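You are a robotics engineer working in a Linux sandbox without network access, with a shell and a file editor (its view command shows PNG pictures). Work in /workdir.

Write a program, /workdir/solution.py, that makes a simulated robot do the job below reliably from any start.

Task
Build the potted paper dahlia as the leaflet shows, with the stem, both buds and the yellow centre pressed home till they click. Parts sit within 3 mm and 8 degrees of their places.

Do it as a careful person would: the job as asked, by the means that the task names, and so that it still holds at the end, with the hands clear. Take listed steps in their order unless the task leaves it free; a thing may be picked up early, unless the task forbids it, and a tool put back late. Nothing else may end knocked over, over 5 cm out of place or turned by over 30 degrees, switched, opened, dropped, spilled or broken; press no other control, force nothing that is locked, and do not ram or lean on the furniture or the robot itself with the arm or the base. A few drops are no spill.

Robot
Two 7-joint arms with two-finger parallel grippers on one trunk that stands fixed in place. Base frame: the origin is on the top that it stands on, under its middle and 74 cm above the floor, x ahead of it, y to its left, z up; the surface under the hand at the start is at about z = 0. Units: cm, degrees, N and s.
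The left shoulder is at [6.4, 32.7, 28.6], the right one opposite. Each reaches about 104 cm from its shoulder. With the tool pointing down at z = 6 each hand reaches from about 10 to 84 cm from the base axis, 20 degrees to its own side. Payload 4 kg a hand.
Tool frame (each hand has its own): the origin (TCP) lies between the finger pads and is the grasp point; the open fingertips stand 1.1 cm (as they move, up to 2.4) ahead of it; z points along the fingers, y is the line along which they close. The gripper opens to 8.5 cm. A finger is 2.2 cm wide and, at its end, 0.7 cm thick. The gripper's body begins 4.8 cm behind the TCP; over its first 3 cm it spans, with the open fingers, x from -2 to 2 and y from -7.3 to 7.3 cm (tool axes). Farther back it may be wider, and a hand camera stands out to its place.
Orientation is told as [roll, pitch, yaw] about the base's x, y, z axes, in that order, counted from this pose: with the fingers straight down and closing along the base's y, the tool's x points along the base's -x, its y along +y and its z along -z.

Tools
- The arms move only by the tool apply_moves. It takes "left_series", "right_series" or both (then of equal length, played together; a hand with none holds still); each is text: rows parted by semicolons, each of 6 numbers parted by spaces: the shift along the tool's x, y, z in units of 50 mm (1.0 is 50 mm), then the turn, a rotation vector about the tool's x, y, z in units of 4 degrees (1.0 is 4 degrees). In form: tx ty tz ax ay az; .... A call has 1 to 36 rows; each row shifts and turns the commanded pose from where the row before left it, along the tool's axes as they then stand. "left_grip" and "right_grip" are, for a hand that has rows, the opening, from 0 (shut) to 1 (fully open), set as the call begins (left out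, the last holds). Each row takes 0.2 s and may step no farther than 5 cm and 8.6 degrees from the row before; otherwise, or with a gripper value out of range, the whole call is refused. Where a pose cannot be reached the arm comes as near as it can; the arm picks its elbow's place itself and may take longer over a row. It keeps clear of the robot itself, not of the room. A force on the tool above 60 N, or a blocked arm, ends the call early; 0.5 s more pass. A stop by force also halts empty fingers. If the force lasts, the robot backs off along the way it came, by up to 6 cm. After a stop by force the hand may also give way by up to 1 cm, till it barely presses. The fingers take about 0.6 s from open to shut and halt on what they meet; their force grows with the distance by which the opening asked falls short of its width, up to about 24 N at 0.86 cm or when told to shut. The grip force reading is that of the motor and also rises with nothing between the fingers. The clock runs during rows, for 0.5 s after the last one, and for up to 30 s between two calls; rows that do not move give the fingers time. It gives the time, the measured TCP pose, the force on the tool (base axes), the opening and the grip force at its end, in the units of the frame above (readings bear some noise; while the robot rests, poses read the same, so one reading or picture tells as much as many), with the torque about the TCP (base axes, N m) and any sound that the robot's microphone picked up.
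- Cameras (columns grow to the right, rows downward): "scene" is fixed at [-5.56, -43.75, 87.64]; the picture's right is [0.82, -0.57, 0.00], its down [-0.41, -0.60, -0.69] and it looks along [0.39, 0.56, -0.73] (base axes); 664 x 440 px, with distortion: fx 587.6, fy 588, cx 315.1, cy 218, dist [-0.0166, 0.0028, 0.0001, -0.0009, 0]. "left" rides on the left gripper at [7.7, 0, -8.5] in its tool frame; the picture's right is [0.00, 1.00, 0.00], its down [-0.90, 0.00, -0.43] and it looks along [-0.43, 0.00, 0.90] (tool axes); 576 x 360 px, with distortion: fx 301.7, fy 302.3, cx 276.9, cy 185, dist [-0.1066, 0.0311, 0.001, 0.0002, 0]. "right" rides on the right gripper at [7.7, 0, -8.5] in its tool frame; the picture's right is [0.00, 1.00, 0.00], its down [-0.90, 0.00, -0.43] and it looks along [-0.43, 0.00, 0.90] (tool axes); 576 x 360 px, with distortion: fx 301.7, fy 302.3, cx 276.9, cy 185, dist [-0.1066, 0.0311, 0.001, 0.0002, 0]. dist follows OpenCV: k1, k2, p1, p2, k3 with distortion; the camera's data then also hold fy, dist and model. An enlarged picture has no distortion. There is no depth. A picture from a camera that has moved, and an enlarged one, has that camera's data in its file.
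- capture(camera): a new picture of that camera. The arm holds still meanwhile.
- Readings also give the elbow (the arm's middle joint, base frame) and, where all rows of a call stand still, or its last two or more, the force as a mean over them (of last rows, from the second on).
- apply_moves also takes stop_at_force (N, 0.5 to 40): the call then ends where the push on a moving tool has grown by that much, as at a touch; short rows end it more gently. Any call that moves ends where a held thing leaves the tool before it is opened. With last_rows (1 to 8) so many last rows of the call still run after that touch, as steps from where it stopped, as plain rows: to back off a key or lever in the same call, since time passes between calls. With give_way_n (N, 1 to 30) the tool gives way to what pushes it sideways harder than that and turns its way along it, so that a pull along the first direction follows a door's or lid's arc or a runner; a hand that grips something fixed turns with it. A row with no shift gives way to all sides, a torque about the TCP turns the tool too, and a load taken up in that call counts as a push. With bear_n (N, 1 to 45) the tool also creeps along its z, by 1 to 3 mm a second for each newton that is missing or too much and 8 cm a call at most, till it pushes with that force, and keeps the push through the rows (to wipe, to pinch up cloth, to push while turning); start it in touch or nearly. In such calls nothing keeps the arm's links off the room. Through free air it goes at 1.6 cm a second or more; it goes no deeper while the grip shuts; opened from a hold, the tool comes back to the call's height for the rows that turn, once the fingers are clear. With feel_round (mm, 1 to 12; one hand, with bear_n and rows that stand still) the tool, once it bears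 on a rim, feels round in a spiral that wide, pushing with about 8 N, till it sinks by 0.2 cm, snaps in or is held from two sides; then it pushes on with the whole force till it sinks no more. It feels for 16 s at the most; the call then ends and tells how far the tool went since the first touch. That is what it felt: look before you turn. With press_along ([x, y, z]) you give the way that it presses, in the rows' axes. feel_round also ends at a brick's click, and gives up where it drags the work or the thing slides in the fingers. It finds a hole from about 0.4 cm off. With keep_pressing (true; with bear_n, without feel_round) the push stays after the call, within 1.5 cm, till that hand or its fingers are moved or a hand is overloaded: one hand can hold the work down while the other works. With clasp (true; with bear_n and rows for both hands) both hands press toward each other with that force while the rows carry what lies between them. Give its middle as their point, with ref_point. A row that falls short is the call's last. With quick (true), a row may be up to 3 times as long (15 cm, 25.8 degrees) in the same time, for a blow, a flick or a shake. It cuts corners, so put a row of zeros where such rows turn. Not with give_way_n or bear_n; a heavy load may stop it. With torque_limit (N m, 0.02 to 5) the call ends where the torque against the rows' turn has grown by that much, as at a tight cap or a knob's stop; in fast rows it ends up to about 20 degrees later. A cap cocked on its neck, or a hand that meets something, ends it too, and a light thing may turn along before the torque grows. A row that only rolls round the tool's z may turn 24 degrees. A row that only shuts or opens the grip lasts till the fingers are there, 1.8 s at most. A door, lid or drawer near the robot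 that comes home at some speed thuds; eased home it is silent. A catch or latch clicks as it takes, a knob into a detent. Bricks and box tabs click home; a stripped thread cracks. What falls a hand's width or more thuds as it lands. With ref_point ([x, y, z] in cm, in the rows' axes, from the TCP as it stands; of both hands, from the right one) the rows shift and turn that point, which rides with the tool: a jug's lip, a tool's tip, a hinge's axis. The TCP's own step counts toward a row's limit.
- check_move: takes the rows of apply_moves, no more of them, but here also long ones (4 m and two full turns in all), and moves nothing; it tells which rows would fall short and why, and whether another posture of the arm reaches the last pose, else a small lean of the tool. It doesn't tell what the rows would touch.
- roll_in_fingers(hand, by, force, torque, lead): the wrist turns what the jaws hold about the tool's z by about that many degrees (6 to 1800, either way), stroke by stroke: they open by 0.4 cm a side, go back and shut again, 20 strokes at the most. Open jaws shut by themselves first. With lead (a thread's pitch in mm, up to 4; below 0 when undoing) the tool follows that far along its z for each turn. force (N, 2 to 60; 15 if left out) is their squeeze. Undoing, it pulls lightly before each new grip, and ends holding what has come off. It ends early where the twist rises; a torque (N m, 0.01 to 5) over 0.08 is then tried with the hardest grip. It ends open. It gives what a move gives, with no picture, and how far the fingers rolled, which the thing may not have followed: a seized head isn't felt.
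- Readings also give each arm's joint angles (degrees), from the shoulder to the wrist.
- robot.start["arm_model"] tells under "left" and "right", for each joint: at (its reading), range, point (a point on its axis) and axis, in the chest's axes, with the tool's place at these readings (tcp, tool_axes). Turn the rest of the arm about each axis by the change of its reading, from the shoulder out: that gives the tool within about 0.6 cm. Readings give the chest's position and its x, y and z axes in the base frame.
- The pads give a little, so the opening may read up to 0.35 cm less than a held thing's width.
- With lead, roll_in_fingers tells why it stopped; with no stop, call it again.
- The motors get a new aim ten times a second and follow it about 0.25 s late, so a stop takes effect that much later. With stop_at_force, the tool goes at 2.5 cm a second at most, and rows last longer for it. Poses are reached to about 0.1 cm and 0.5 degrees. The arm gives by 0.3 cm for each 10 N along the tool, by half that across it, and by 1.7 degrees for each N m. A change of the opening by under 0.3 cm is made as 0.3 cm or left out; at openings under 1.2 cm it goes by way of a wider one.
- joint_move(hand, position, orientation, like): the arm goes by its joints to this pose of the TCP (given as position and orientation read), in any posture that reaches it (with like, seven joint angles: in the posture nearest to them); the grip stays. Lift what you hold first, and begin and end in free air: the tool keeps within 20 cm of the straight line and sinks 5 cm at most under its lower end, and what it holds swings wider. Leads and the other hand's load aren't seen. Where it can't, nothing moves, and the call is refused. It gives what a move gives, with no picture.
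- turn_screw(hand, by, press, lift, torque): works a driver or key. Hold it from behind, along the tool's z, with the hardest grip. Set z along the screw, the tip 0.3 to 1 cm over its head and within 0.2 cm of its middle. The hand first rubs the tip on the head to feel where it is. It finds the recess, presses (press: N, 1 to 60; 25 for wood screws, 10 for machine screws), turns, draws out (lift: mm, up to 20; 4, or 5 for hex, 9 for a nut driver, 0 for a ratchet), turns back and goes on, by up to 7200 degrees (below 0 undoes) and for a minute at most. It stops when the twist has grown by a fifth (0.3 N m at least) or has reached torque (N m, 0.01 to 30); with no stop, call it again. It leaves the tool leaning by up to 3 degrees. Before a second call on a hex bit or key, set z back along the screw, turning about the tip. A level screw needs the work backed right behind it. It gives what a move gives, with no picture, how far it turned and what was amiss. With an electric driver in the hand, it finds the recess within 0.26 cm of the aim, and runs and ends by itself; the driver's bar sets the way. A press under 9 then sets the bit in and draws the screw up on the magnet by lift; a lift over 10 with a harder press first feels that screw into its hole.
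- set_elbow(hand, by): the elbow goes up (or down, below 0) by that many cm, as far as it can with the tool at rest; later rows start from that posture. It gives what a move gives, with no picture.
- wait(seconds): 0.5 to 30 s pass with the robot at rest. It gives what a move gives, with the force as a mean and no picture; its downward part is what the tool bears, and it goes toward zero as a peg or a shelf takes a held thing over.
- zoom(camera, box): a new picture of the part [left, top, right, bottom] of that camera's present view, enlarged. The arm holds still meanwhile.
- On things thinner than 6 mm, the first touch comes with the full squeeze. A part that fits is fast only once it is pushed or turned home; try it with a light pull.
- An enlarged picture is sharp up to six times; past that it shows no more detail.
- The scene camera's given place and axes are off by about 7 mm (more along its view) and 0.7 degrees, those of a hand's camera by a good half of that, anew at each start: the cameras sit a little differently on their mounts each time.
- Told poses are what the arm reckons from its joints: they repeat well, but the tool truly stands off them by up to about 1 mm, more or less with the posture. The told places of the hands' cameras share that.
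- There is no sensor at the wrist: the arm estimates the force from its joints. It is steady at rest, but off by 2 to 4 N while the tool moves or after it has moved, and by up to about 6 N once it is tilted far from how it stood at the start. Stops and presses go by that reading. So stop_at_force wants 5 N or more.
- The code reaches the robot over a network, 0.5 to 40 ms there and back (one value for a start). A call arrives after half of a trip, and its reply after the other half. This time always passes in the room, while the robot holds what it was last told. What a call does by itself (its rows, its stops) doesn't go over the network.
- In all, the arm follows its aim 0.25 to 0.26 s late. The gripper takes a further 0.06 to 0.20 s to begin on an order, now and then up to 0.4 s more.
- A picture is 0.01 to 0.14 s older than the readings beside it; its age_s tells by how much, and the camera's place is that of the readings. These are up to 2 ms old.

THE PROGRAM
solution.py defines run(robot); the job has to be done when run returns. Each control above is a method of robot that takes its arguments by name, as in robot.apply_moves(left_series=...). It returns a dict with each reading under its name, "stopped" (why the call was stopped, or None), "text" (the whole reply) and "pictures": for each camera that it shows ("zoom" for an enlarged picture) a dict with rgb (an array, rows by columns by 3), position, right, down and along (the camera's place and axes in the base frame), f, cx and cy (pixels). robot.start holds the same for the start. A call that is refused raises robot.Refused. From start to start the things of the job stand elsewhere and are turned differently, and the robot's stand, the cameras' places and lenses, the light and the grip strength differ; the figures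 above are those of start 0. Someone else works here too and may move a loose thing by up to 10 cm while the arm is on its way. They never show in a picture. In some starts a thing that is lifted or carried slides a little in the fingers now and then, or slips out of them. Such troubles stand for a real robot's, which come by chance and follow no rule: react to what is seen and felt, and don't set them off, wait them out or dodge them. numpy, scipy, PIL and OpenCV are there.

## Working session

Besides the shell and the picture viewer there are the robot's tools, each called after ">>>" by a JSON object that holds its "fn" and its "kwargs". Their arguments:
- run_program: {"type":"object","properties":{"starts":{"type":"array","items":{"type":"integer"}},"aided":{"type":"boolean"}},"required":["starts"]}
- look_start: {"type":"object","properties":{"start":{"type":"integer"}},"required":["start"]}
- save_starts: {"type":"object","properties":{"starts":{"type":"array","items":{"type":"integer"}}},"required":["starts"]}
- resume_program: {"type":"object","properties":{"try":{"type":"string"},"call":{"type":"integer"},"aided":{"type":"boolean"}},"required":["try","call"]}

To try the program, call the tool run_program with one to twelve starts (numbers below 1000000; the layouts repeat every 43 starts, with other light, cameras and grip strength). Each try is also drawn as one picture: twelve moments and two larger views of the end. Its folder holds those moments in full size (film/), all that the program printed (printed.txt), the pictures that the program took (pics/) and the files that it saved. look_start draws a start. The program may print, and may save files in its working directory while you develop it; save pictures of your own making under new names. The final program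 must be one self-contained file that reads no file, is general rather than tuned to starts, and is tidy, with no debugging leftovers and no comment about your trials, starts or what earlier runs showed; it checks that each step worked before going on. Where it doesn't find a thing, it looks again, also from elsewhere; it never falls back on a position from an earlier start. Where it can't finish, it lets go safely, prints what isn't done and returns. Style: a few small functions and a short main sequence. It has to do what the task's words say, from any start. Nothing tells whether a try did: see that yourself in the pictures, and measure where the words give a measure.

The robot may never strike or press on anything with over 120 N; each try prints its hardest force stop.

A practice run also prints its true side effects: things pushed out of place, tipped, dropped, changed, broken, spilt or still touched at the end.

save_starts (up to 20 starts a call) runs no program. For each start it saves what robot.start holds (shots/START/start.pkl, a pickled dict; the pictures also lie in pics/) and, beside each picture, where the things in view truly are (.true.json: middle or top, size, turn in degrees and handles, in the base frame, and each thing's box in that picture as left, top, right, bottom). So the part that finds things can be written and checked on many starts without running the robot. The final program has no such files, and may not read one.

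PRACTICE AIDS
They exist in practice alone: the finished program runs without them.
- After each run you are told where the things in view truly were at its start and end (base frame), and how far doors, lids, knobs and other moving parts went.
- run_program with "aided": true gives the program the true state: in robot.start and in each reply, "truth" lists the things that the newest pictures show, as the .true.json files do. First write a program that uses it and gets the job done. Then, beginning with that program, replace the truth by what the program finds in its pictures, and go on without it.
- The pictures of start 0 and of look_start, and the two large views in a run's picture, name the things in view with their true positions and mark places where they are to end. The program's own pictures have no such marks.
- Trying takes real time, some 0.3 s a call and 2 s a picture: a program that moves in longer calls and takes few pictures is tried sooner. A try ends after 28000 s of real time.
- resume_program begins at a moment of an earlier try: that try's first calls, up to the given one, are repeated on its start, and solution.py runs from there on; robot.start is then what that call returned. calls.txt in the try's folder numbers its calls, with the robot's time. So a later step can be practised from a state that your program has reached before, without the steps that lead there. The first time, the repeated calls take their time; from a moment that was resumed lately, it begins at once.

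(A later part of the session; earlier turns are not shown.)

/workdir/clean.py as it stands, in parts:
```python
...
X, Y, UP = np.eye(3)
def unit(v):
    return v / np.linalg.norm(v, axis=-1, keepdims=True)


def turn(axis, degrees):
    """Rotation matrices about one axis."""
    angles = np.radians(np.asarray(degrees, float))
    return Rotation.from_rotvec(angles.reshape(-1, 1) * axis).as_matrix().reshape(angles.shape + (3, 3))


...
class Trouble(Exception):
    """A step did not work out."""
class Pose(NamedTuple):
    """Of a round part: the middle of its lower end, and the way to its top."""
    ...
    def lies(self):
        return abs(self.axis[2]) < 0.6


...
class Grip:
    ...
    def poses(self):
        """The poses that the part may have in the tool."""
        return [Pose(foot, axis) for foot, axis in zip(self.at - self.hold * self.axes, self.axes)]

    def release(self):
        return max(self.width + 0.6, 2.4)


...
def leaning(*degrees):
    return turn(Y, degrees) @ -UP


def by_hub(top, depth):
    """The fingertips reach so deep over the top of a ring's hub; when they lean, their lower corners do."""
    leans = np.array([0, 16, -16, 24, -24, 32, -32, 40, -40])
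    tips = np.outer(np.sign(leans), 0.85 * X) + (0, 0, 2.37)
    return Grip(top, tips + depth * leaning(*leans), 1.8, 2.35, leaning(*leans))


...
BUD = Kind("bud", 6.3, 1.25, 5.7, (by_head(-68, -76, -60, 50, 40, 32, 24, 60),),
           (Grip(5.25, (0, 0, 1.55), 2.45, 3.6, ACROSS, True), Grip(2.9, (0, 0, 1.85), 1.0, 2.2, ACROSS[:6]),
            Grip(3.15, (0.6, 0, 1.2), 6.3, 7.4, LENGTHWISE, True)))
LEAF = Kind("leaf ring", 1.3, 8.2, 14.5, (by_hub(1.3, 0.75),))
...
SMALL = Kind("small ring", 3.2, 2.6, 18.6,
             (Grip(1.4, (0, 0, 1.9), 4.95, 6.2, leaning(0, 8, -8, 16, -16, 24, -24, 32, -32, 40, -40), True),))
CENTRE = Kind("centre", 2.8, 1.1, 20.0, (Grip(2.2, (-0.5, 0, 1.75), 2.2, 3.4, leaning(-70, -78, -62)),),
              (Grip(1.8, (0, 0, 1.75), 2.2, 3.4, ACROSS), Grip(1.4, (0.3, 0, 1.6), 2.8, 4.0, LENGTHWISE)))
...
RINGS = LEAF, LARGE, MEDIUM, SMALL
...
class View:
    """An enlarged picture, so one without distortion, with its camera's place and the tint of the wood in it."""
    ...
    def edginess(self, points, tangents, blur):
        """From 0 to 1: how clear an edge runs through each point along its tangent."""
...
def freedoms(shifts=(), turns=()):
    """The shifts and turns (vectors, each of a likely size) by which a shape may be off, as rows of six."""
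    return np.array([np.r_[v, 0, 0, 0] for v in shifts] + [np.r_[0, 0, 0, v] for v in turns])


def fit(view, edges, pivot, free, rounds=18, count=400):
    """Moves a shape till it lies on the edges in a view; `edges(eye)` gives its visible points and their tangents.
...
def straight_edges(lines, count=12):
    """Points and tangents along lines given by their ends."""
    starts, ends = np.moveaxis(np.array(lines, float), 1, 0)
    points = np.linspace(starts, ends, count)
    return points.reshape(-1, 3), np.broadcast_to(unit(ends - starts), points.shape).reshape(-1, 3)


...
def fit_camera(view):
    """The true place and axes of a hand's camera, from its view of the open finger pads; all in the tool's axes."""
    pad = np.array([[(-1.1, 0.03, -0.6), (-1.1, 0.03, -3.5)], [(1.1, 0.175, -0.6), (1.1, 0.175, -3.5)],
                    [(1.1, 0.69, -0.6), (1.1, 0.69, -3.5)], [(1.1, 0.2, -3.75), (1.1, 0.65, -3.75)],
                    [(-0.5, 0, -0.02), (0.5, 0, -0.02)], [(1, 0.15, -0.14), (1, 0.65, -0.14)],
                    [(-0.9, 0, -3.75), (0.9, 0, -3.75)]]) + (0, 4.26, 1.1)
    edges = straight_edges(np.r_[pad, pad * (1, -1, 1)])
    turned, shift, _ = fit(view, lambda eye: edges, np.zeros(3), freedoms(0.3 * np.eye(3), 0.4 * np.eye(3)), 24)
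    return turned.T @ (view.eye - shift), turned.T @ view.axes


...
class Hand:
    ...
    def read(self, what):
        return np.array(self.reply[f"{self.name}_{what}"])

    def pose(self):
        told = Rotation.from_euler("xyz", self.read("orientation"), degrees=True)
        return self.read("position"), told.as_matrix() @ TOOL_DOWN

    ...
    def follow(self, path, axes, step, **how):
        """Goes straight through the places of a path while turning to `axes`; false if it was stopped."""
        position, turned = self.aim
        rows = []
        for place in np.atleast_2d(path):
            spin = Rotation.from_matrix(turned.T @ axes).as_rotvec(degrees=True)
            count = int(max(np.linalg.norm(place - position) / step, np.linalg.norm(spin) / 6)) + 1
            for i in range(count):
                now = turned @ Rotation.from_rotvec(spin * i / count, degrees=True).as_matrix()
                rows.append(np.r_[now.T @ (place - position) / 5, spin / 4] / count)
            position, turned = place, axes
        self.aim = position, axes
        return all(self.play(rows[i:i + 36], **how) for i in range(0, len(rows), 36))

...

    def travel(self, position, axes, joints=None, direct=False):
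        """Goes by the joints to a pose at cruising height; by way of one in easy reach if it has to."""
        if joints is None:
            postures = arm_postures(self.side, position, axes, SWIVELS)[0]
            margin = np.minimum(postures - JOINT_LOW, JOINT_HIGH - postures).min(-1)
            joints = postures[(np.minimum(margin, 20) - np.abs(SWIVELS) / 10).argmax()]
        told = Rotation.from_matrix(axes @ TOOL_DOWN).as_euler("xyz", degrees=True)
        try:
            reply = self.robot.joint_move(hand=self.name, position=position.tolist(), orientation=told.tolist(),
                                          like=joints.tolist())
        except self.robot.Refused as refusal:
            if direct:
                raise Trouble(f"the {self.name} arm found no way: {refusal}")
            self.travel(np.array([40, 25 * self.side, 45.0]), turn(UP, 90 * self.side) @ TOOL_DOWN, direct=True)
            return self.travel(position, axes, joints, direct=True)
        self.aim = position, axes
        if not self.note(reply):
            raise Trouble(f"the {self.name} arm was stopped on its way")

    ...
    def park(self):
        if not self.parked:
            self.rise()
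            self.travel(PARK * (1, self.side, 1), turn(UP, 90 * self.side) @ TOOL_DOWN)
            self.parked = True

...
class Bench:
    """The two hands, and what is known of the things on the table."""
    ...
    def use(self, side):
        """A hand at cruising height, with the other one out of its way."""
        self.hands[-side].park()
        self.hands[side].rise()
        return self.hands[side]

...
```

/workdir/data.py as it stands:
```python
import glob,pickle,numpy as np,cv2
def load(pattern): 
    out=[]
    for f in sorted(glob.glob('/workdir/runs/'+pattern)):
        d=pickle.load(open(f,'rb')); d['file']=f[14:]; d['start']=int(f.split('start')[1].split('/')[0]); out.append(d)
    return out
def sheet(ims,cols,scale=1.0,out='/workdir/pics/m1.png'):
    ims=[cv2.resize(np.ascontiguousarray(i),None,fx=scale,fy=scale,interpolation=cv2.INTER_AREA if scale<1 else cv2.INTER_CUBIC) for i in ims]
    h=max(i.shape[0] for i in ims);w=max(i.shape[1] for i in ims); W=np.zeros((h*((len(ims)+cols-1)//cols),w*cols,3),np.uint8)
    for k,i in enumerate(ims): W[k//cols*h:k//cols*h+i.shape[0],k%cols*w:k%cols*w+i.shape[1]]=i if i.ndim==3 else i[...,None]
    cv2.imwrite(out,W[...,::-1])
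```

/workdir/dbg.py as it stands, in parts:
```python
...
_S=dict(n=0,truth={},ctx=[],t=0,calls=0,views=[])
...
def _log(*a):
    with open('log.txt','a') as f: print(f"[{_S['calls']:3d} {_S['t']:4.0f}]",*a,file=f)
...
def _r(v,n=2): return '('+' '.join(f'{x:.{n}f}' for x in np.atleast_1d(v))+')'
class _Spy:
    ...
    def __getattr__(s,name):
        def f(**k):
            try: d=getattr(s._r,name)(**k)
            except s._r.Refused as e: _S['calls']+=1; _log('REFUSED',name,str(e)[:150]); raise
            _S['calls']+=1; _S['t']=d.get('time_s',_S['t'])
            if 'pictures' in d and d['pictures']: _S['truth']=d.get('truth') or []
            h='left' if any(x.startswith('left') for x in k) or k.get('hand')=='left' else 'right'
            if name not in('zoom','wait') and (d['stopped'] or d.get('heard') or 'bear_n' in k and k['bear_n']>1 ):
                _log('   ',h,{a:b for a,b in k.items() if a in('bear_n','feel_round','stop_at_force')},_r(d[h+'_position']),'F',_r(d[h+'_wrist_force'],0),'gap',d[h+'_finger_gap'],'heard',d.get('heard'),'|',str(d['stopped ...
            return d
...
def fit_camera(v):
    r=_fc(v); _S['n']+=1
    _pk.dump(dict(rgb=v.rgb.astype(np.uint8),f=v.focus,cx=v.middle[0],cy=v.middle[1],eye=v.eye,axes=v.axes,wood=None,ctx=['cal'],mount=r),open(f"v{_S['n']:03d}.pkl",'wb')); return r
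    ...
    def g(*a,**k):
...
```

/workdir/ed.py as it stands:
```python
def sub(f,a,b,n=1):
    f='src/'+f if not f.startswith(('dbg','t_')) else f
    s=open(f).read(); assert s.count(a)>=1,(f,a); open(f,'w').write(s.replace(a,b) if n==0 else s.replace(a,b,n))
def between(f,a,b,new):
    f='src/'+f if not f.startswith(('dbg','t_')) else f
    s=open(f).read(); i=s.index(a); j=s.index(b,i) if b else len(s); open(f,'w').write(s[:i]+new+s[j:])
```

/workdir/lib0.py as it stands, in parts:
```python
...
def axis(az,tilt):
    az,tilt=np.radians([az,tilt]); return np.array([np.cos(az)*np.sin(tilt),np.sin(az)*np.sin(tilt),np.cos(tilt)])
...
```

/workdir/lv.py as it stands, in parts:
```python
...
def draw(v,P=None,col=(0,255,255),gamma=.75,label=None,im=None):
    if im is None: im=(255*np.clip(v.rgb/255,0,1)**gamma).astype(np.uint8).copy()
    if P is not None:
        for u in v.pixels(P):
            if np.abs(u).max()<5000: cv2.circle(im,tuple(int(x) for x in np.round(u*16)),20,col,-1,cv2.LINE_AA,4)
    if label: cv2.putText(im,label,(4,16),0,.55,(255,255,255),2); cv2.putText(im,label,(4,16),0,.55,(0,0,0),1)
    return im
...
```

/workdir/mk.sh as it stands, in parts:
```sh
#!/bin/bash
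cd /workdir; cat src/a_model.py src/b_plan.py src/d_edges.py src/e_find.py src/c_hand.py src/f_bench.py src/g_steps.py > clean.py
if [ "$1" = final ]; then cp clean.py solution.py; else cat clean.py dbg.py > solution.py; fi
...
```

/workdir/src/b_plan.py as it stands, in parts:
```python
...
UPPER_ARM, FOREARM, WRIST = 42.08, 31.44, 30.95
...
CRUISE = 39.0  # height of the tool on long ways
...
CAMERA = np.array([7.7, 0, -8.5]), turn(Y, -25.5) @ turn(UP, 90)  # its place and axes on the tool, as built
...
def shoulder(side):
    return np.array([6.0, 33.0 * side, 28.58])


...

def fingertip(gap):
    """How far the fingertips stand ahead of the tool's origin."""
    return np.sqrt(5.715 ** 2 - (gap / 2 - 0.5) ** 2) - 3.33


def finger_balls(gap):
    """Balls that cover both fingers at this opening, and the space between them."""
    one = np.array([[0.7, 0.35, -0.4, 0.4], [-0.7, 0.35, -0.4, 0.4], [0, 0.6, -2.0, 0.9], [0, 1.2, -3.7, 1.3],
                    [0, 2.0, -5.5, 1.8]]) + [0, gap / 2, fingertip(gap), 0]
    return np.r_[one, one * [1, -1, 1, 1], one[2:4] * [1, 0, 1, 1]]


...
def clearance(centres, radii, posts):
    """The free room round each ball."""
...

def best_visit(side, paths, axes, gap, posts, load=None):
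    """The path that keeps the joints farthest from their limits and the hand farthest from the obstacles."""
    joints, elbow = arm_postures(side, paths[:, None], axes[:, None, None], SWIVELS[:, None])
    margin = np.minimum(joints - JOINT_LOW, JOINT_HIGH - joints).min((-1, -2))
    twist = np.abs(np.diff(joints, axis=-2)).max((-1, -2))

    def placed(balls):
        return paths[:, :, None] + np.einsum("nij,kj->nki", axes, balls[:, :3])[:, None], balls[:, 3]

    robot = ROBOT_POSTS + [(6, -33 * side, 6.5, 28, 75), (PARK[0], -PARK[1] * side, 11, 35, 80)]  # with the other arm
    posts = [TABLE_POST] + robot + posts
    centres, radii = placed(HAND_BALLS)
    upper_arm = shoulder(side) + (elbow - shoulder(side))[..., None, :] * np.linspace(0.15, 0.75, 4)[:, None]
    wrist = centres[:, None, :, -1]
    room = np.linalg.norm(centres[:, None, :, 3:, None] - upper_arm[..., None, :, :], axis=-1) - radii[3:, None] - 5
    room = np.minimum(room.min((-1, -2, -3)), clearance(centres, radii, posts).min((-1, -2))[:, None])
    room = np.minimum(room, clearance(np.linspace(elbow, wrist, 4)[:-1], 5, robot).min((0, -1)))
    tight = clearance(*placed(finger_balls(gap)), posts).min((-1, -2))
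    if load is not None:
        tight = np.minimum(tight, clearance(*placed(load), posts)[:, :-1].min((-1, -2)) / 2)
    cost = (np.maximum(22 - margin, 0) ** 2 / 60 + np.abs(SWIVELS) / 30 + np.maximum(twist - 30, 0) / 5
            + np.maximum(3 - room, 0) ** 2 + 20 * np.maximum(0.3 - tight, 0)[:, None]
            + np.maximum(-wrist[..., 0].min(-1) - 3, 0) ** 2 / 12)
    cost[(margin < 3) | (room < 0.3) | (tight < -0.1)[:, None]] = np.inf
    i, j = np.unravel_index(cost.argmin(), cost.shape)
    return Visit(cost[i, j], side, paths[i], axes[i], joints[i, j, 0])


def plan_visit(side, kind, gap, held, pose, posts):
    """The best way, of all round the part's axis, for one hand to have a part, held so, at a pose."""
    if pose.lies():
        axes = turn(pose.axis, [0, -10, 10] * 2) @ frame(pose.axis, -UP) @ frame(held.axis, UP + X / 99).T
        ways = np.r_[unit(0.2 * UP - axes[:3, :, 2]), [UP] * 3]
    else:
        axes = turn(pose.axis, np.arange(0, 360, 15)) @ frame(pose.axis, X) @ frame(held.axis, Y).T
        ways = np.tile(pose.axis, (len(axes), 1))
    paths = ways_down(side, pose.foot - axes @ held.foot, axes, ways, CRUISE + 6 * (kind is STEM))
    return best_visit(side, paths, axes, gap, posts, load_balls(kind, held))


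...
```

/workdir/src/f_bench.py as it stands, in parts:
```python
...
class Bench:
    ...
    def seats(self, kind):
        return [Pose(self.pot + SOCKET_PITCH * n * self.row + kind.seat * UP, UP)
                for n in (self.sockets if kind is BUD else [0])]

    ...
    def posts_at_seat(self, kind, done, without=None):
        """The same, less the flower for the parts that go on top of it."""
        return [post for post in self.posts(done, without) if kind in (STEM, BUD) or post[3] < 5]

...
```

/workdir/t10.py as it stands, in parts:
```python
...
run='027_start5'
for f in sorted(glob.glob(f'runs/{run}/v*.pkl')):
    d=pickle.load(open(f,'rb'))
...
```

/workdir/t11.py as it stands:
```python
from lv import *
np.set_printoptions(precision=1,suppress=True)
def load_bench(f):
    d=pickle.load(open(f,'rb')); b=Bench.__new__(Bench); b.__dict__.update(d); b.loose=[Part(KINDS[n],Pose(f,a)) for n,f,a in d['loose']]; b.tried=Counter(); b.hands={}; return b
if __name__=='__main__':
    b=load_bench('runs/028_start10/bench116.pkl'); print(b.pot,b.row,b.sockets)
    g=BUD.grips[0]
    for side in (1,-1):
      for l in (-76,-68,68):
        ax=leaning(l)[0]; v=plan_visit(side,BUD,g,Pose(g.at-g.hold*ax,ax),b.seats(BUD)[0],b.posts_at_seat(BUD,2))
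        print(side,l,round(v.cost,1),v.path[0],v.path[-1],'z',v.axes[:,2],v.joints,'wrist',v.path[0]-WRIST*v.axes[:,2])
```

```bash
cd /workdir && for s in 75 73; do grep -n "joint_move" runs/031_start$s/calls.txt | sed -n '1,200p' | awk -F: '$1>130 && $1<235' | cut -c1-260 | head -12; echo; done; cat t_cal.py | head -40; grep -h "measure" runs/031_start65/log.txt | grep right | head -8 | cut -c1-140;  grep -h "measure\|grip" runs/031_start100/log.txt | grep "left\|grip" | tail -14 | cut -c1-170
```

```text
139:139 231.2 s joint_move
149:149 254.3 s joint_move
172:172 289.6 s joint_move
173:173 300.5 s joint_move
183:183 327.2 s joint_move
184:184 332.9 s joint_move
193:193 343.0 s joint_move
195:195 346.0 s joint_move
196:196 351.7 s joint_move
199:199 355.6 s joint_move
201:201 369.7 s joint_move
224:224 404.9 s joint_move

133:133 222.6 s joint_move
134:134 225.7 s joint_move
144:144 243.3 s joint_move
145:145 249.0 s joint_move
154:154 258.8 s joint_move
156:156 261.8 s joint_move
157:157 267.4 s joint_move
160:160 271.3 s joint_move
162:162 276.6 s joint_move
181:181 300.5 s joint_move
191:191 322.8 s joint_move
208:208 351.9 s joint_move

from data import *
exec(''.join(open('/workdir/src/'+f).read() for f in ('a_model.py','b_plan.py','d_edges.py')))
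from scipy.optimize import minimize
def pad_lines(G):
    a,b,c,d,e,f,g=G
    return np.array([[[-1.1,f,-0.6],[-1.1,f,-3.5]],[[1.1,a,-0.6],[1.1,a,-3.5]],[[1.1,b,-0.6],[1.1,b,-3.5]],[[1.1,.2,-c],[1.1,.65,-c]],[[-.5,0,d],[.5,0,d]],[[1.0,.15,-e],[1.0,.65,-e]],[[-.9,g,-c],[.9,g,-c]]])
def edges(G):
    one=pad_lines(G)+[0,4.26,1.1]; return straight_edges(np.r_[one,one*[1,-1,1]])
def local(d):
    p,R=d['pose']; v=View(d); v.eye=(v.eye-p)@R; v.axes=R.T@v.axes; return v
def calib(v,G):
    E=edges(G); return fit([v],lambda e:E,np.zeros(3),freedoms(np.eye(3)*0.3,np.eye(3)*0.4),rounds=24)
if __name__=='__main__':
    F=load('021*/*fing.pkl'); V=[local(d) for d in F]; G=np.array([.115,.75,3.75,0,.1,0,0])
    for it in range(3):
        C=[calib(v,G) for v in V]
        print(G.round(3),np.mean([c[2] for c in C]).round(3),'shift',np.mean([c[1] for c in C],0).round(2),np.std([c[1] for c in C],0).round(2),'rot',np.mean([Rotation.from_matrix(c[0]).as_rotvec(degrees=True) for c in C],0).round(2),np.std([Rotation.from_matrix(c[0]).as_rotvec(degrees=True) for c in C],0).round(2))
        for j in range(7):
            best=[]
            for dv in np.arange(-.15,.151,.01):
                g=G.copy(); g[j]+=dv; P,T=edges(g)
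                best.append((np.mean([v.edginess((P@c[0].T+c[1])[None],(T@c[0].T)[None],1.2).mean() for v,c in zip(V,C)]),g[j]))
            G[j]=max(best)[1]
    ims=[]
    for d,v,c in list(zip(F,V,C))[:4]:
        im=cv2.resize(d['rgb'],None,fx=2,fy=2,interpolation=cv2.INTER_CUBIC); im=(255*(im/255)**.7).astype(np.uint8)
        for u in v.pixels(edges(G)[0]@c[0].T+c[1]): cv2.circle(im,tuple(np.round((u+.5)*2-.5).astype(int)),1,(255,0,0),-1)
        ims.append(np.hstack([im[260:700,60:440],im[260:700,740:1120]]))
    sheet(ims[1:4:2],2)
    C2=[calib(v,G) for v in V];C3=[calib(v,G) for v in V]
    print('repeat',np.abs([a[1]-b[1] for a,b in zip(C2,C3)]).max(0).round(3),np.abs([Rotation.from_matrix(a[0]@b[0].T).as_rotvec(degrees=True) for a,b in zip(C2,C3)]).max(0).round(2),np.round([c[2] for c in C2],2))
[ 40   49] measure v33 right large ring 0.5 q 0.54 mid (28.16 -20.47 1.36) tilt 0 az -180 ERR (0.26 0.33 0.06) tilt 0 yaw -143.0
[ 41   49] measure v34 right bud 0.5 q 0.46 mid (42.28 -27.05 0.80) tilt 79 az -23 ERR (-0.02 0.35 -0.00) tilt 80 yaw -78.0
[ 42   49] measure v35 right stem 0.5 q 0.48 mid (46.84 -15.93 8.60) tilt 0 az -180 ERR (0.04 0.27 0.00) tilt 0 yaw -85.0
[ 47   63] measure v37 right bud 0.3 q 0.45 mid (51.18 -5.88 0.78) tilt 79 az -19 ERR (-0.32 -0.18 -0.02) tilt 80 yaw 37.0
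[ 49   64] measure v38 right bud 0.15 q 0.43 mid (51.14 -5.87 0.77) tilt 79 az -19 ERR (-0.36 -0.17 -0.03) tilt 80 yaw 37.0
[ 65   87] measure v40 right bud 0.5 q 0.41 mid (42.91 6.11 0.80) tilt 79 az -21 ERR (-0.29 -0.09 -0.00) tilt 80 yaw 35.0
[116  223] measure v50 right bud 0.3 q 0.36 mid (42.88 6.07 0.77) tilt 79 az -21 ERR (-0.32 -0.13 -0.03) tilt 80 yaw 35.0
[118  224] measure v51 right bud 0.15 q 0.37 mid (42.88 6.04 0.72) tilt 79 az -21 ERR (-0.32 -0.16 -0.08) tilt 80 yaw 35.0
[283  458] measure v83 left centre 0.5 q 0.45 mid (34.19 5.51 1.05) tilt 84 az 24 ERR (-0.01 -0.29 0.05) tilt 84 yaw -47.0
[296  491] measure v88 left large ring 0.3 q 0.35 mid (18.72 -15.75 1.42) tilt 0 az -180 ERR (-0.28 -0.05 0.12) tilt 0 yaw -154.0
[298  492] measure v89 left large ring 0.15 q 0.40 mid (18.71 -15.80 1.55) tilt 0 az -180 ERR (-0.29 -0.10 0.25) tilt 0 yaw -154.0
[306  503] grip v90 large ring q 0.40 F 27.1 gap 1.8 at (0.62 -0.22 1.46) lean (14.7 0.5) tilt 1 TRUE (0.40 -0.06 1.84) tilt 0 err (0.23 -0.15 -0.33)
[317  516] grip v93 large ring q 0.51 F 27.0 gap 1.8 at (0.65 -0.24 1.41) lean (15.2 -0.1) tilt 1 TRUE (0.40 -0.03 1.85) tilt 1 err (0.26 -0.21 -0.38)
[329  528] grip v96 large ring q 0.50 F 27.2 gap 1.8 at (0.66 -0.24 1.40) lean (15.2 -0.3) tilt 0 TRUE (0.40 0.00 1.85) tilt 0 err (0.27 -0.24 -0.40)
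[349  578] grip v99 medium ring q 0.39 F 26.7 gap 1.67 at (-0.03 0.02 1.94) lean (-1.3 0.1) tilt 1 TRUE (0.04 0.09 1.81) tilt 0 err (-0.07 -0.07 -0.07)
[360  595] grip v102 medium ring q 0.38 F 26.5 gap 1.67 at (-0.03 0.01 1.94) lean (-1.1 -0.0) tilt 0 TRUE (-0.08 0.12 1.81) tilt 1 err (0.05 -0.11 -0.07)
[369  624] measure v103 left small ring 0.3 q 0.31 mid (43.63 33.89 1.65) tilt 0 az -180 ERR (0.23 0.09 0.05) tilt 0 yaw 167.0
[371  625] measure v104 left small ring 0.15 q 0.27 mid (43.57 33.92 1.69) tilt 0 az -180 ERR (0.17 0.12 0.09) tilt 0 yaw 167.0
[389  646] grip v105 small ring q 0.36 F 11.9 gap 4.69 at (0.10 -0.25 1.75) lean (-1.5 0.4) tilt 2 TRUE (-0.09 -0.11 1.73) tilt 1 err (0.20 -0.13 -0.18)
[397  664] grip v107 small ring q 0.41 F 12.4 gap 4.69 at (0.23 -0.26 1.60) lean (-0.4 0.2) tilt 1 TRUE (-0.10 -0.02 1.75) tilt 1 err (0.33 -0.24 -0.35)
[415  707] grip v110 centre q 0.47 F 27.2 gap 2.21 at (-0.52 0.02 1.70) lean (-77.6 0.0) tilt 84 TRUE (-1.36 -0.06 1.97) tilt 83 err (0.05 0.08 -0.09)
[421  716] grip v112 centre q 0.44 F 26.7 gap 2.21 at (-0.50 0.01 1.67) lean (-77.3 -0.1) tilt 0 TRUE (-1.40 -0.01 1.89) tilt 0 err (0.12 0.03 -0.05)
```

```bash
cd /workdir && cat > t14.py <<'EOF'
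from lv import *
import os
np.set_printoptions(precision=2,suppress=True)
pad = np.array([[(-1.1, 0.03, -0.6), (-1.1, 0.03, -3.5)], [(1.1, 0.175, -0.6), (1.1, 0.175, -3.5)],
                    [(1.1, 0.69, -0.6), (1.1, 0.69, -3.5)], [(1.1, 0.2, -3.75), (1.1, 0.65, -3.75)],
                    [(-0.5, 0, -0.02), (0.5, 0, -0.02)], [(1, 0.15, -0.14), (1, 0.65, -0.14)],
                    [(-0.9, 0, -3.75), (0.9, 0, -3.75)]]) + (0, 4.26, 1.1)
E = straight_edges(np.r_[pad, pad * (1, -1, 1)])
def cals(run):
    out=[]
    for f in sorted(glob.glob(f'runs/{run}/v*.pkl'))[:45]:
        d=pickle.load(open(f,'rb'))
        if d['ctx']==['cal']: v=View(d,d['eye'],d['axes'],None); v.d=d; out.append(v)
    return out
def score(v,mount,blur=1.2):
    w=View(v.d,*mount,None); return w.edginess(E[0][None],E[1][None],blur).mean()
def desc(m): return f"{m[0]-CAMERA[0]} {Rotation.from_matrix(m[1]@CAMERA[1].T).as_rotvec(degrees=True)}"
if __name__=='__main__':
    ims=[]
    for run in sys.argv[1:]:
        for v in cals(run):
            m=v.d['mount']; print(run,'used',desc(m),f'{score(v,m):.3f}')
            for i in range(3): m2=fit_camera(v); print('     ',desc(m2),f'{score(v,m2):.3f}')
            ims.append(draw(View(v.d,*m,None),E[0],label=run))
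    sheet(ims,2,1.2)
EOF
python3 t14.py 031_start65 031_start100
```

```text
031_start65 used [-0.04 -0.34 -0.57] [-0.13  0.3   0.09] 0.580
      [-0.04 -0.34 -0.57] [-0.13  0.3   0.09] 0.580
      [-0.04 -0.34 -0.57] [-0.12  0.3   0.09] 0.580
      [-0.05 -0.34 -0.57] [-0.13  0.31  0.09] 0.580
031_start65 used [-0.06  0.05 -0.47] [ 0.21  0.31 -0.01] 0.629
      [-0.07  0.05 -0.47] [ 0.21  0.32 -0.01] 0.629
      [-0.06  0.05 -0.47] [ 0.21  0.31 -0.01] 0.629
      [-0.06  0.04 -0.47] [ 0.2   0.31 -0.02] 0.629
031_start100 used [ 0.05 -0.17  0.76] [-0.12  0.15 -0.27] 0.289
      [-0.36  0.13  1.14] [ 0.13  0.63 -0.13] 0.556
      [-0.37  0.13  1.14] [ 0.12  0.64 -0.14] 0.556
      [-0.36  0.12  1.14] [ 0.11  0.63 -0.15] 0.556
031_start100 used [ 0.14 -0.25 -0.05] [0.25 0.36 0.11] 0.600
      [ 0.14 -0.25 -0.05] [0.25 0.36 0.11] 0.600
      [ 0.14 -0.25 -0.05] [0.25 0.36 0.11] 0.600
      [ 0.14 -0.25 -0.05] [0.25 0.36 0.11] 0.600
```

View /workdir/pics/m1.png

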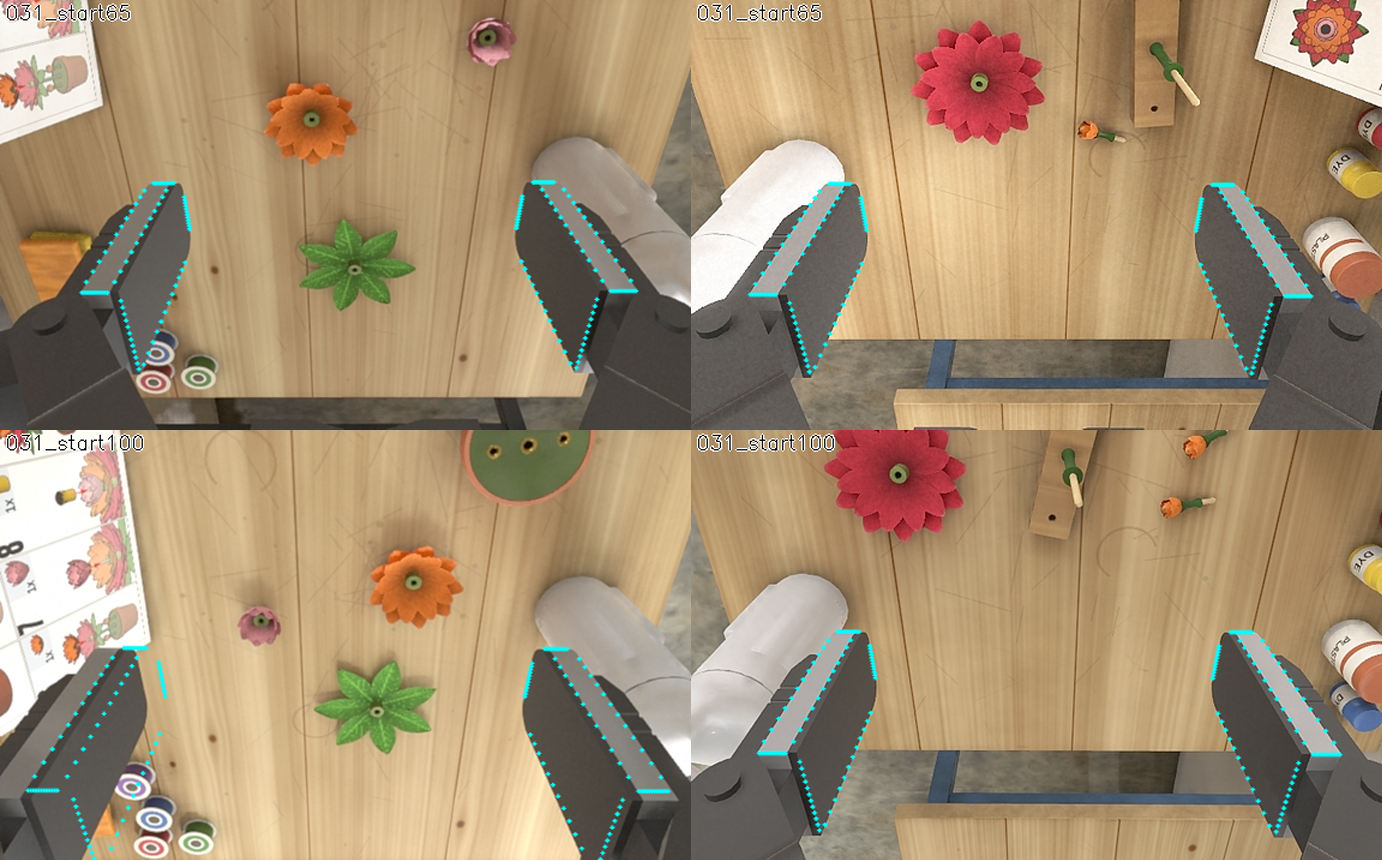

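```bash
cd /workdir && python3 lv.py 031_start65 84 85 86 93 94 95; sed -n '/TAKE medium/,$p' runs/031_start65/log.txt | grep -v "0.5 q" | tail -22 | cut -c1-170; grep -n "pot v\|seat v" runs/031_start65/log.txt | cut -c1-120
```

```text
[303  616] measure v93 left medium ring 0.3 q 0.44 mid (34.12 9.24 1.60) tilt 0 az -180 ERR (-0.08 0.14 -0.00) tilt 0 yaw -43.0
[305  617] measure v94 left medium ring 0.15 q 0.43 mid (34.11 9.20 1.57) tilt 0 az -180 ERR (-0.09 0.10 -0.03) tilt 0 yaw -43.0
[308  622]     left {'stop_at_force': 6} (34.44 9.59 3.48) F (-1 3 3) gap 2.38 heard None | stopped in row 8 (left hand): FORCE
[313  628] TROUBLE check_grip the medium ring does not lie in the fingers as it should
[315  631]     left {} (34.37 9.33 27.59) F (-1 3 1) gap 0.0 heard thud | stopped in row 5 (left hand): the held thing left the tool
[315  631] TROUBLE clear_hands the medium ring slipped out of the fingers
[331  671] TAKE medium ring 1 cost 13.1 width 1.8 lean 24 (37.5 4.2 3.4)
[335  690] measure v103 left medium ring 0.3 q 0.41 mid (37.41 4.46 1.61) tilt 0 az -180 ERR (0.01 0.16 0.01) tilt 0 yaw -62.0
[337  691] measure v104 left medium ring 0.15 q 0.42 mid (37.37 4.44 1.60) tilt 0 az -180 ERR (-0.03 0.14 0.00) tilt 0 yaw -62.0
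[340  696]     left {'stop_at_force': 6} (37.58 4.56 3.53) F (-1 2 2) gap 2.41 heard None | stopped in row 8 (left hand): FORCE
[345  702] TROUBLE check_grip the medium ring does not lie in the fingers as it should
[347  705] PUT DOWN medium ring (37.4 4.4 0.0)
[350  710]     left {'stop_at_force': 6} (37.67 4.48 4.06) F (-0 1 3) gap 1.66 heard None | stopped in row 4 (left hand): FORCE
[367  750] TAKE medium ring 1 cost 14.3 width 1.8 lean 40 (37.7 4.7 3.3)
[371  770] measure v114 left medium ring 0.3 q 0.42 mid (37.32 4.33 1.58) tilt 0 az -180 ERR (0.02 0.23 -0.02) tilt 0 yaw -69.0
[373  771] measure v115 left medium ring 0.15 q 0.39 mid (37.27 4.25 1.56) tilt 0 az -180 ERR (-0.03 0.15 -0.04) tilt 0 yaw -69.0
[376  775]     left {'stop_at_force': 6} (37.77 4.95 3.39) F (-1 2 5) gap 2.41 heard None | stopped in row 7 (left hand): FORCE
[381  782] TROUBLE check_grip the medium ring does not lie in the fingers as it should
[383  786] TROUBLE clear_hands the left arm did not get where it was to go
[384  786]     left {} (37.55 4.51 21.71) F (-0 3 1) gap 0.0 heard None | stopped in row 3 (left hand): the held thing left the tool
[384  786] TROUBLE clear_hands the medium ring slipped out of the fingers
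[384  786] END real 1005 cpu 71 pictures 116
1:[  8   19] pot v4 (27.46 -0.39 0.00) (-1.00 0.07 0.00) q 0.59
46:[104  182] seat v48 q 0.65 (27.45 0.02 5.40) moved (-0.01 0.41 0.00) ERR (-0.05 0.12) tilt 0
56:[138  250] seat v53 q 0.62 (30.36 -0.50 5.70) moved (-0.08 -0.31 0.00) 
67:[175  319] seat v58 q 0.59 (24.35 0.01 5.70) moved (-0.02 0.08 0.00) 
76:[198  371] pot v63 (27.50 -0.45 0.00) (1.00 -0.00 0.00) q 0.30
88:[235  440] seat v76 q 0.27 (27.45 -0.04 14.50) moved (0.10 0.17 0.00) ERR (-0.05 0.16) tilt 0
98:[265  497] seat v82 q 0.34 (27.44 -0.08 15.80) moved (-0.01 -0.04 0.00) ERR (-0.06 0.12) tilt 0
```

View /workdir/pics/m1.png

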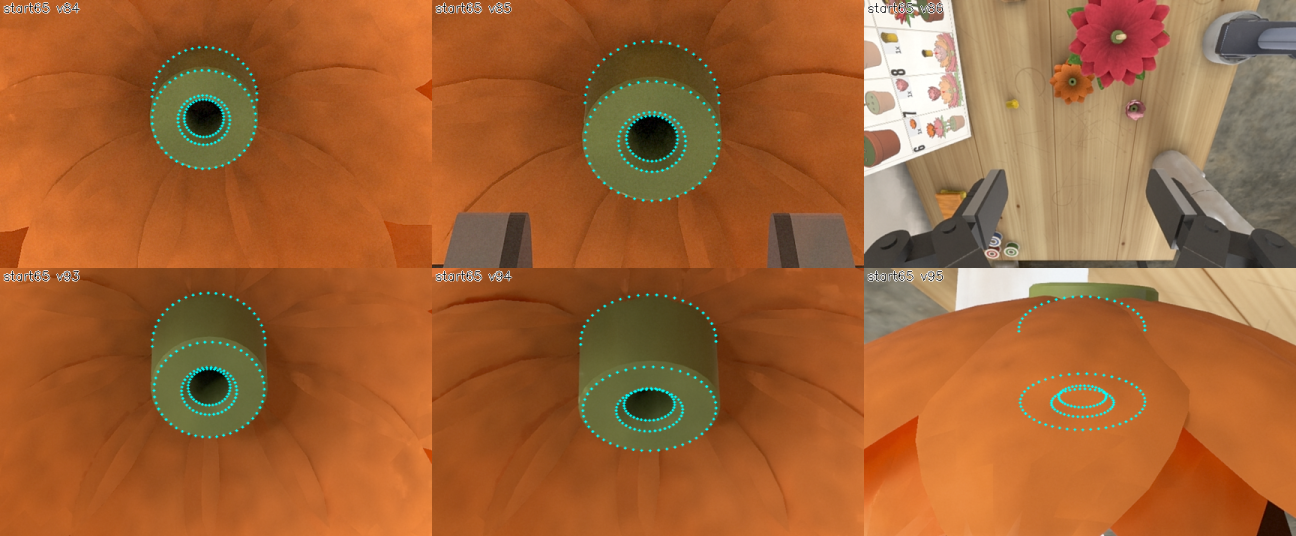

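```bash
cd /workdir && cat > t15.py <<'EOF'
from t11 import *
for run,f,lean in (('031_start75','bench174.pkl',34.7),('031_start73','bench135.pkl',62.3),('030_start10','bench218.pkl',63)):
    b=load_bench(f'runs/{run}/{f}'); g=BUD.grips[0]; ax=leaning(lean)[0]; h=Pose(np.array([-.3,0,1.78])-g.hold*ax,ax)
    v=plan_visit(-1,BUD,g.release(),h,b.seats(BUD)[0],b.posts_at_seat(BUD,2))
    print(run,round(v.cost,1),v.path[0],v.path[-1],'z',v.axes[:,2],'x',v.axes[:,0],v.joints,'wrist',v.path[0]-WRIST*v.axes[:,2])
EOF
python3 t15.py; ls runs/031_start75 | grep -v "^v" | head -20; grep -h "REFUSED" runs/03[01]*/log.txt | wc -l;  grep -c "REFUSED" runs/03[01]*/log.txt | grep -v ":0"
```

```text
031_start75 6.3 [46.   6.4 39. ] [50.   8.4 12.2] z [-0.4  0.4 -0.8] x [ 0.6 -0.6 -0.6] [ 22.   41.8 -15.   40.8 -24.8 104.2 -83.8] wrist [58.4 -6.1 64.4]
031_start73 1.0 [42.1  6.6 39. ] [42.1  6.6 11.5] z [-0.6  0.6 -0.5] x [ 0.3 -0.3 -0.9] [  6.8  44.6 -30.   59.5 -39.6  96.4 -75.9] wrist [ 61.5 -12.8  53.4]
030_start10 inf [ 9.8  3.8 39. ] [10.8 20.3 11.5] z [ 0.  -0.9 -0.5] x [ 0.   0.5 -0.9] [ 73.6  56.3 -45.   40.8  13.9 152.8 -25. ] wrist [ 9.8 31.4 53.1]
bench174.pkl
bench228.pkl
calls.txt
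film
film.png
fits.pkl
log.txt
pics
printed.txt
solution.py
28
runs/030_start0/log.txt:1
runs/030_start10/log.txt:6
runs/030_start57/log.txt:1
runs/030_start59/log.txt:1
runs/030_start60/log.txt:1
runs/030_start61/log.txt:1
runs/030_start62/log.txt:1
runs/031_start100/log.txt:1
runs/031_start103/log.txt:2
runs/031_start134/log.txt:2
runs/031_start67/log.txt:1
runs/031_start73/log.txt:2
runs/031_start75/log.txt:5
runs/031_start83/log.txt:2
runs/031_start96/log.txt:1
```

```bash
cd /workdir && cat > e7.py <<'EOF'
from ed import *
# calibration
sub('d_edges.py','''    turned, shift, _ = fit(view, lambda eye: edges, np.zeros(3), freedoms(0.3 * np.eye(3), 0.4 * np.eye(3)), 24)
''','''    free = freedoms(np.diag([0.3, 0.3, 0.55]), 0.4 * np.eye(3))
    turned, shift, _ = max((fit(view, lambda eye: edges, np.zeros(3), free, 24) for _ in range(4)), key=lambda f: f[2])
''')
# leans
sub('a_model.py','np.array([0, 16, -16, 24, -24, 32, -32, 40, -40])','np.array([0, -16, 16, -24, -32, -40])  # leaning far the other way, the camera would not see over the petals')
sub('a_model.py','leaning(0, 8, -8, 16, -16, 24, -24, 32, -32, 40, -40)','leaning(0, -8, 8, -16, -24, -32, -40)')
# planner
sub('b_plan.py','''    def placed(balls):
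        return paths[:, :, None] + np.einsum("nij,kj->nki", axes, balls[:, :3])[:, None], balls[:, 3]
''','''    def placed(balls, places=paths):
        return places[:, :, None] + np.einsum("nij,kj->nki", axes, balls[:, :3])[:, None], balls[:, 3]
''')
between('b_plan.py','    tight = clearance(','    cost = (np.maximum(22','''    swept = np.concatenate([*np.linspace(paths[:, :-2], paths[:, 1:-1], 3, endpoint=False), paths[:, -2:]], 1)
    tight = np.minimum(clearance(*placed(finger_balls(gap), swept), posts).min((-1, -2)),
                       clearance(*placed(load, swept[:, :-1]), posts).min((-1, -2)) / 2)
''')
sub('b_plan.py','gap, posts, load=None):','gap, posts, load):')
sub('b_plan.py','''        ways = np.tile(pose.axis, (len(axes), 1))
''','''        ways = np.tile(pose.axis, (len(axes), 1))
        if kind in RINGS and pose.foot[2] < 1 and held.axis[0]:  # aslant, a ring comes out from under the flower
            axes, ways = np.r_[axes, axes], np.r_[ways, -axes[:, :, 2]]
''')
sub('b_plan.py','''def fingertip(gap):''','''def tool_at(side, joints):
    """The pose of the tool at these joint angles."""
    yaw, pitch, roll, bend, *wrist = joints * (-side, 1, side, 1, side, 1, side)
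    upper = turn(UP, yaw) @ turn(Y, pitch)
    fore = upper @ turn(UP, roll) @ turn(Y, bend)
    axes = fore @ turn(UP, wrist[0]) @ turn(Y, wrist[1]) @ turn(UP, wrist[2] + 180)
    return shoulder(side) + UPPER_ARM * upper[:, 2] + FOREARM * fore[:, 2] + WRIST * axes[:, 2], axes


def fingertip(gap):''')
between('c_hand.py','    def travel(','        if joints is None:','''    def travel(self, position, axes, joints=None, splits=3):
        """Goes by the joints to a pose at cruising height; in stages if the whole way is refused."""
''')
between('c_hand.py','            if direct:','        self.aim = position, axes\n        if not self.note','''            if not splits:
                raise Trouble(f"the {self.name} arm is stuck: {refusal}")
            stages = (self.read("joint angles") + joints) / 2 + np.outer(np.arange(-30, 31, 3), np.eye(7)[1])
            stage = min(stages, key=lambda stage: abs(tool_at(self.side, stage)[0][2] - CRUISE - 4))
            self.travel(*tool_at(self.side, stage), stage, splits - 1)
            return self.travel(position, axes, joints, splits - 1)
''')
sub('dbg.py',"_log('REFUSED',name,str(e)[:150])","_log('REFUSED',name,str(e)[:60],*([k['hand'],_r(k['position'],0),_r(k['like'],0)] if 'like' in k else []))")
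EOF
python3 e7.py && ./mk.sh && cat > x2.py <<'EOF'
def _run(robot):
    bench=Bench(robot)
    for hand in bench.hands.values(): hand.park()
    rng=np.random.default_rng(int(abs(robot.start['right_position'][0]*100)))
    for side in (1,-1):
        hand=bench.use(side); n=0
        while n<45:
            kind=[BUD,BUD,CENTRE,LEAF][rng.integers(4)]; g=kind.grips[0]; held=g.poses()[rng.integers(len(g.axes))]
            if rng.random()<.5: pose=Pose(np.array([rng.uniform(12,48),rng.uniform(-20,25),kind.seat]),UP)
            else: pose=Pose(np.array([rng.uniform(8,54),rng.uniform(-45,45),.5]),turn(UP,rng.uniform(0,360))@turn(Y,0 if kind is LEAF else 80)@UP)
            yaw=rng.uniform(0,360); posts=[(*(pose.foot+turn(UP,yaw+a)@X*3)[:2],.9,0,21) for a in (0,70,-70)] if not pose.lies() and kind is BUD else []
            v=plan_visit(side,kind,3,held,pose,posts)
            if v.cost>14: continue
            n+=1; q0=hand.read('joint angles'); P=np.array([tool_at(side,q)[0] for q in np.linspace(q0,v.joints,30)])
            d=unit(P[-1]-P[0]); dev=np.linalg.norm(np.cross(P-P[0],d),axis=1).max(); c0=_S['calls']; t0=_S['t']
            try: hand.travel(v.path[0],v.axes,v.joints); res='ok'
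            except Trouble as e: res='FAILED'
            _log('EXP',res,'calls',_S['calls']-c0,f"{_S['t']-t0:.0f}s sag {min(P[0,2],P[-1,2])-P[:,2].min():.1f} dev {dev:.1f}",_r(q0,0),_r(v.joints,0),'fk err',np.round(np.linalg.norm(tool_at(side,hand.read('joint angles'))[0]-hand.read('position')),2))
            if res!='ok': hand.park()
EOF
cat clean.py dbg.py x2.py > solution.py; (python3 t_room.py $(seq 0 2 42) > o1.txt & python3 t_room.py $(seq 1 2 42) > o2.txt; wait; sort -n o1.txt o2.txt | grep -E "NONE|/2[0-9]|/3[0-9]|move (lea|lar|med|sma)|^[35] ")
```

```text
1146 clean.py
3 ste:R-0/1 bud:L-68/0 bud:R-76/15 lea:R-0/0 lar:R-16/2 med:R-0/0 sma:L-16/11 cen:R-70/1 24s
5 [move bud w2.45 -95/9] ste:L-0/1 bud:L-76/3 bud:L50/24 lea:R-16/2 lar:L-0/0 med:R-32/10 sma:L8/4 cen:L-70/11 6s
30 ste:L8/1 bud:L-68/3 bud:R60/24 lea:L-16/3 lar:L-0/0 med:L-0/0 sma:R-0/0 cen:R-70/5 23s
```

>>> {"fn": "run_program", "kwargs": {"starts": [0,1], "aided": true}}

```text
start 0: the program ran to its end; ended at 633 s after 95 calls; force stops 0; side effects: none; picture: runs/032_start0/film.png
truly, at the start (base frame, cm): plaster-filled pot middle [41.1, 15.5, 3.8], turned -81.0 degrees; leaf ring middle [14.5, 50.9, 0.7], turned 18.0 degrees; large petal ring middle [25.0, -5.3, 1.3], turned -87.0 degrees; medium petal ring middle [45.7, 30.7, 1.6], turned -83.0 degrees; small petal ring middle [29.4, 26.1, 1.6], turned 118.0 degrees; dahlia stem middle [48.8, -11.9, 8.6], turned -81.0 degrees; dahlia bud middle [17.6, 8.4, 0.8], turned -126.0 degrees; dahlia bud middle [41.4, -23.4, 0.8], turned -40.0 degrees; dahlia centre middle [53.3, 4.4, 1.0], turned -155.0 degrees; drilled block middle [48.8, -11.9, 1.4], turned -81.0 degrees; leaflet middle [68.5, 19.8, 13.3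], turned -84.0 degrees; dye tub middle [74.0, -21.0, 2.7], turned -80.0 degrees; dye tub middle [72.0, -26.5, 2.7], turned -115.0 degrees
truly, at the end (base frame, cm): plaster-filled pot middle [41.1, 15.5, 3.8], turned -81.0 degrees; large petal ring middle [25.0, -5.3, 1.3], turned -87.0 degrees; medium petal ring middle [45.7, 30.7, 1.6], turned -83.0 degrees; small petal ring middle [29.4, 26.1, 1.6], turned 118.0 degrees; dahlia stem middle [48.8, -11.9, 8.6], turned -81.0 degrees; dahlia bud middle [17.6, 8.4, 0.8], turned -126.0 degrees; dahlia bud middle [41.4, -23.4, 0.8], turned -40.0 degrees; dahlia centre middle [53.3, 4.4, 1.0], turned -155.0 degrees

start 1: the program ran to its end; ended at 598 s after 95 calls; force stops 0; side effects: none; picture: runs/032_start1/film.png
truly, at the start (base frame, cm): plaster-filled pot middle [28.8, -5.4, 3.8], turned 57.0 degrees; leaf ring middle [47.4, 39.8, 0.7], turned 97.0 degrees; large petal ring middle [22.1, -36.5, 1.3], turned -95.0 degrees; medium petal ring middle [39.2, 18.2, 1.6], turned -6.0 degrees; small petal ring middle [15.4, 6.8, 1.6], turned 116.0 degrees; dahlia stem middle [42.5, -25.0, 8.6], turned -90.0 degrees; dahlia bud middle [53.7, -1.4, 0.8], turned 102.0 degrees; dahlia bud middle [50.9, -19.2, 0.8], turned 9.0 degrees; dahlia centre middle [46.8, -2.3, 1.0], turned 64.0 degrees; leaflet middle [67.4, 4.4, 13.3], turned -92.0 degrees; dye tub middle [72.0, -41.5, 2.7], turned -115.0 degrees; plaster tub middle [73.0, -53.0, 4.0], turned -90.0 degrees; drilled block middle [42.5, -25.0, 1.4], turned -90.0 degrees; dye tub middle [74.0, -36.0, 2.7], turned -80.0 degrees; dye tub middle [67.0, -63.0, 2.7], turned -70.0 degrees; dye tub middle [75.0, -61.5, 2.7], turned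 -85.0 degrees
truly, at the end (base frame, cm): plaster-filled pot middle [28.8, -5.4, 3.8], turned 57.0 degrees; leaf ring middle [47.4, 39.8, 0.7], turned 97.0 degrees; large petal ring middle [22.1, -36.5, 1.3], turned -95.0 degrees; medium petal ring middle [39.2, 18.2, 1.6], turned -6.0 degrees; small petal ring middle [15.4, 6.8, 1.6], turned 116.0 degrees; dahlia stem middle [42.5, -25.0, 8.6], turned -90.0 degrees; dahlia bud middle [53.7, -1.4, 0.8], turned 102.0 degrees; dahlia bud middle [50.9, -19.2, 0.8], turned 9.0 degrees; dahlia centre middle [46.8, -2.3, 1.0], turned 64.0 degrees; leaflet middle [67.4, 4.4, 13.3], turned -92.0 degrees
```

```bash
cd /workdir && cat runs/032_*/log.txt | grep -c "EXP ok calls 1 "; cat runs/032_*/log.txt | grep -v "EXP ok calls 1 " | cut -c1-170; cat runs/032_*/log.txt | grep "EXP ok calls 1 " | sed 's/.*sag \([0-9.]*\) dev \([0-9.]*\).*fk err/\1 \2/' | sort -n | tail -5;  cat runs/032_*/log.txt | grep "EXP ok calls 1 " | sed 's/.*sag \([0-9.]*\) dev \([0-9.]*\).*fk err/\2 \1/' | sort -n | tail -5
```

```text
180
[ 95  634] END real 700 cpu 2 pictures 0
[ 95  598] END real 654 cpu 2 pictures 0
8.0 12.1 0.31
8.2 8.5 0.08
11.3 17.4 0.12
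12.4 16.6 0.12
17.5 22.1 0.33
17.4 11.3 0.12
18.9 0.0 0.14
19.5 0.0 0.1
21.1 0.0 0.18
22.1 17.5 0.33
```

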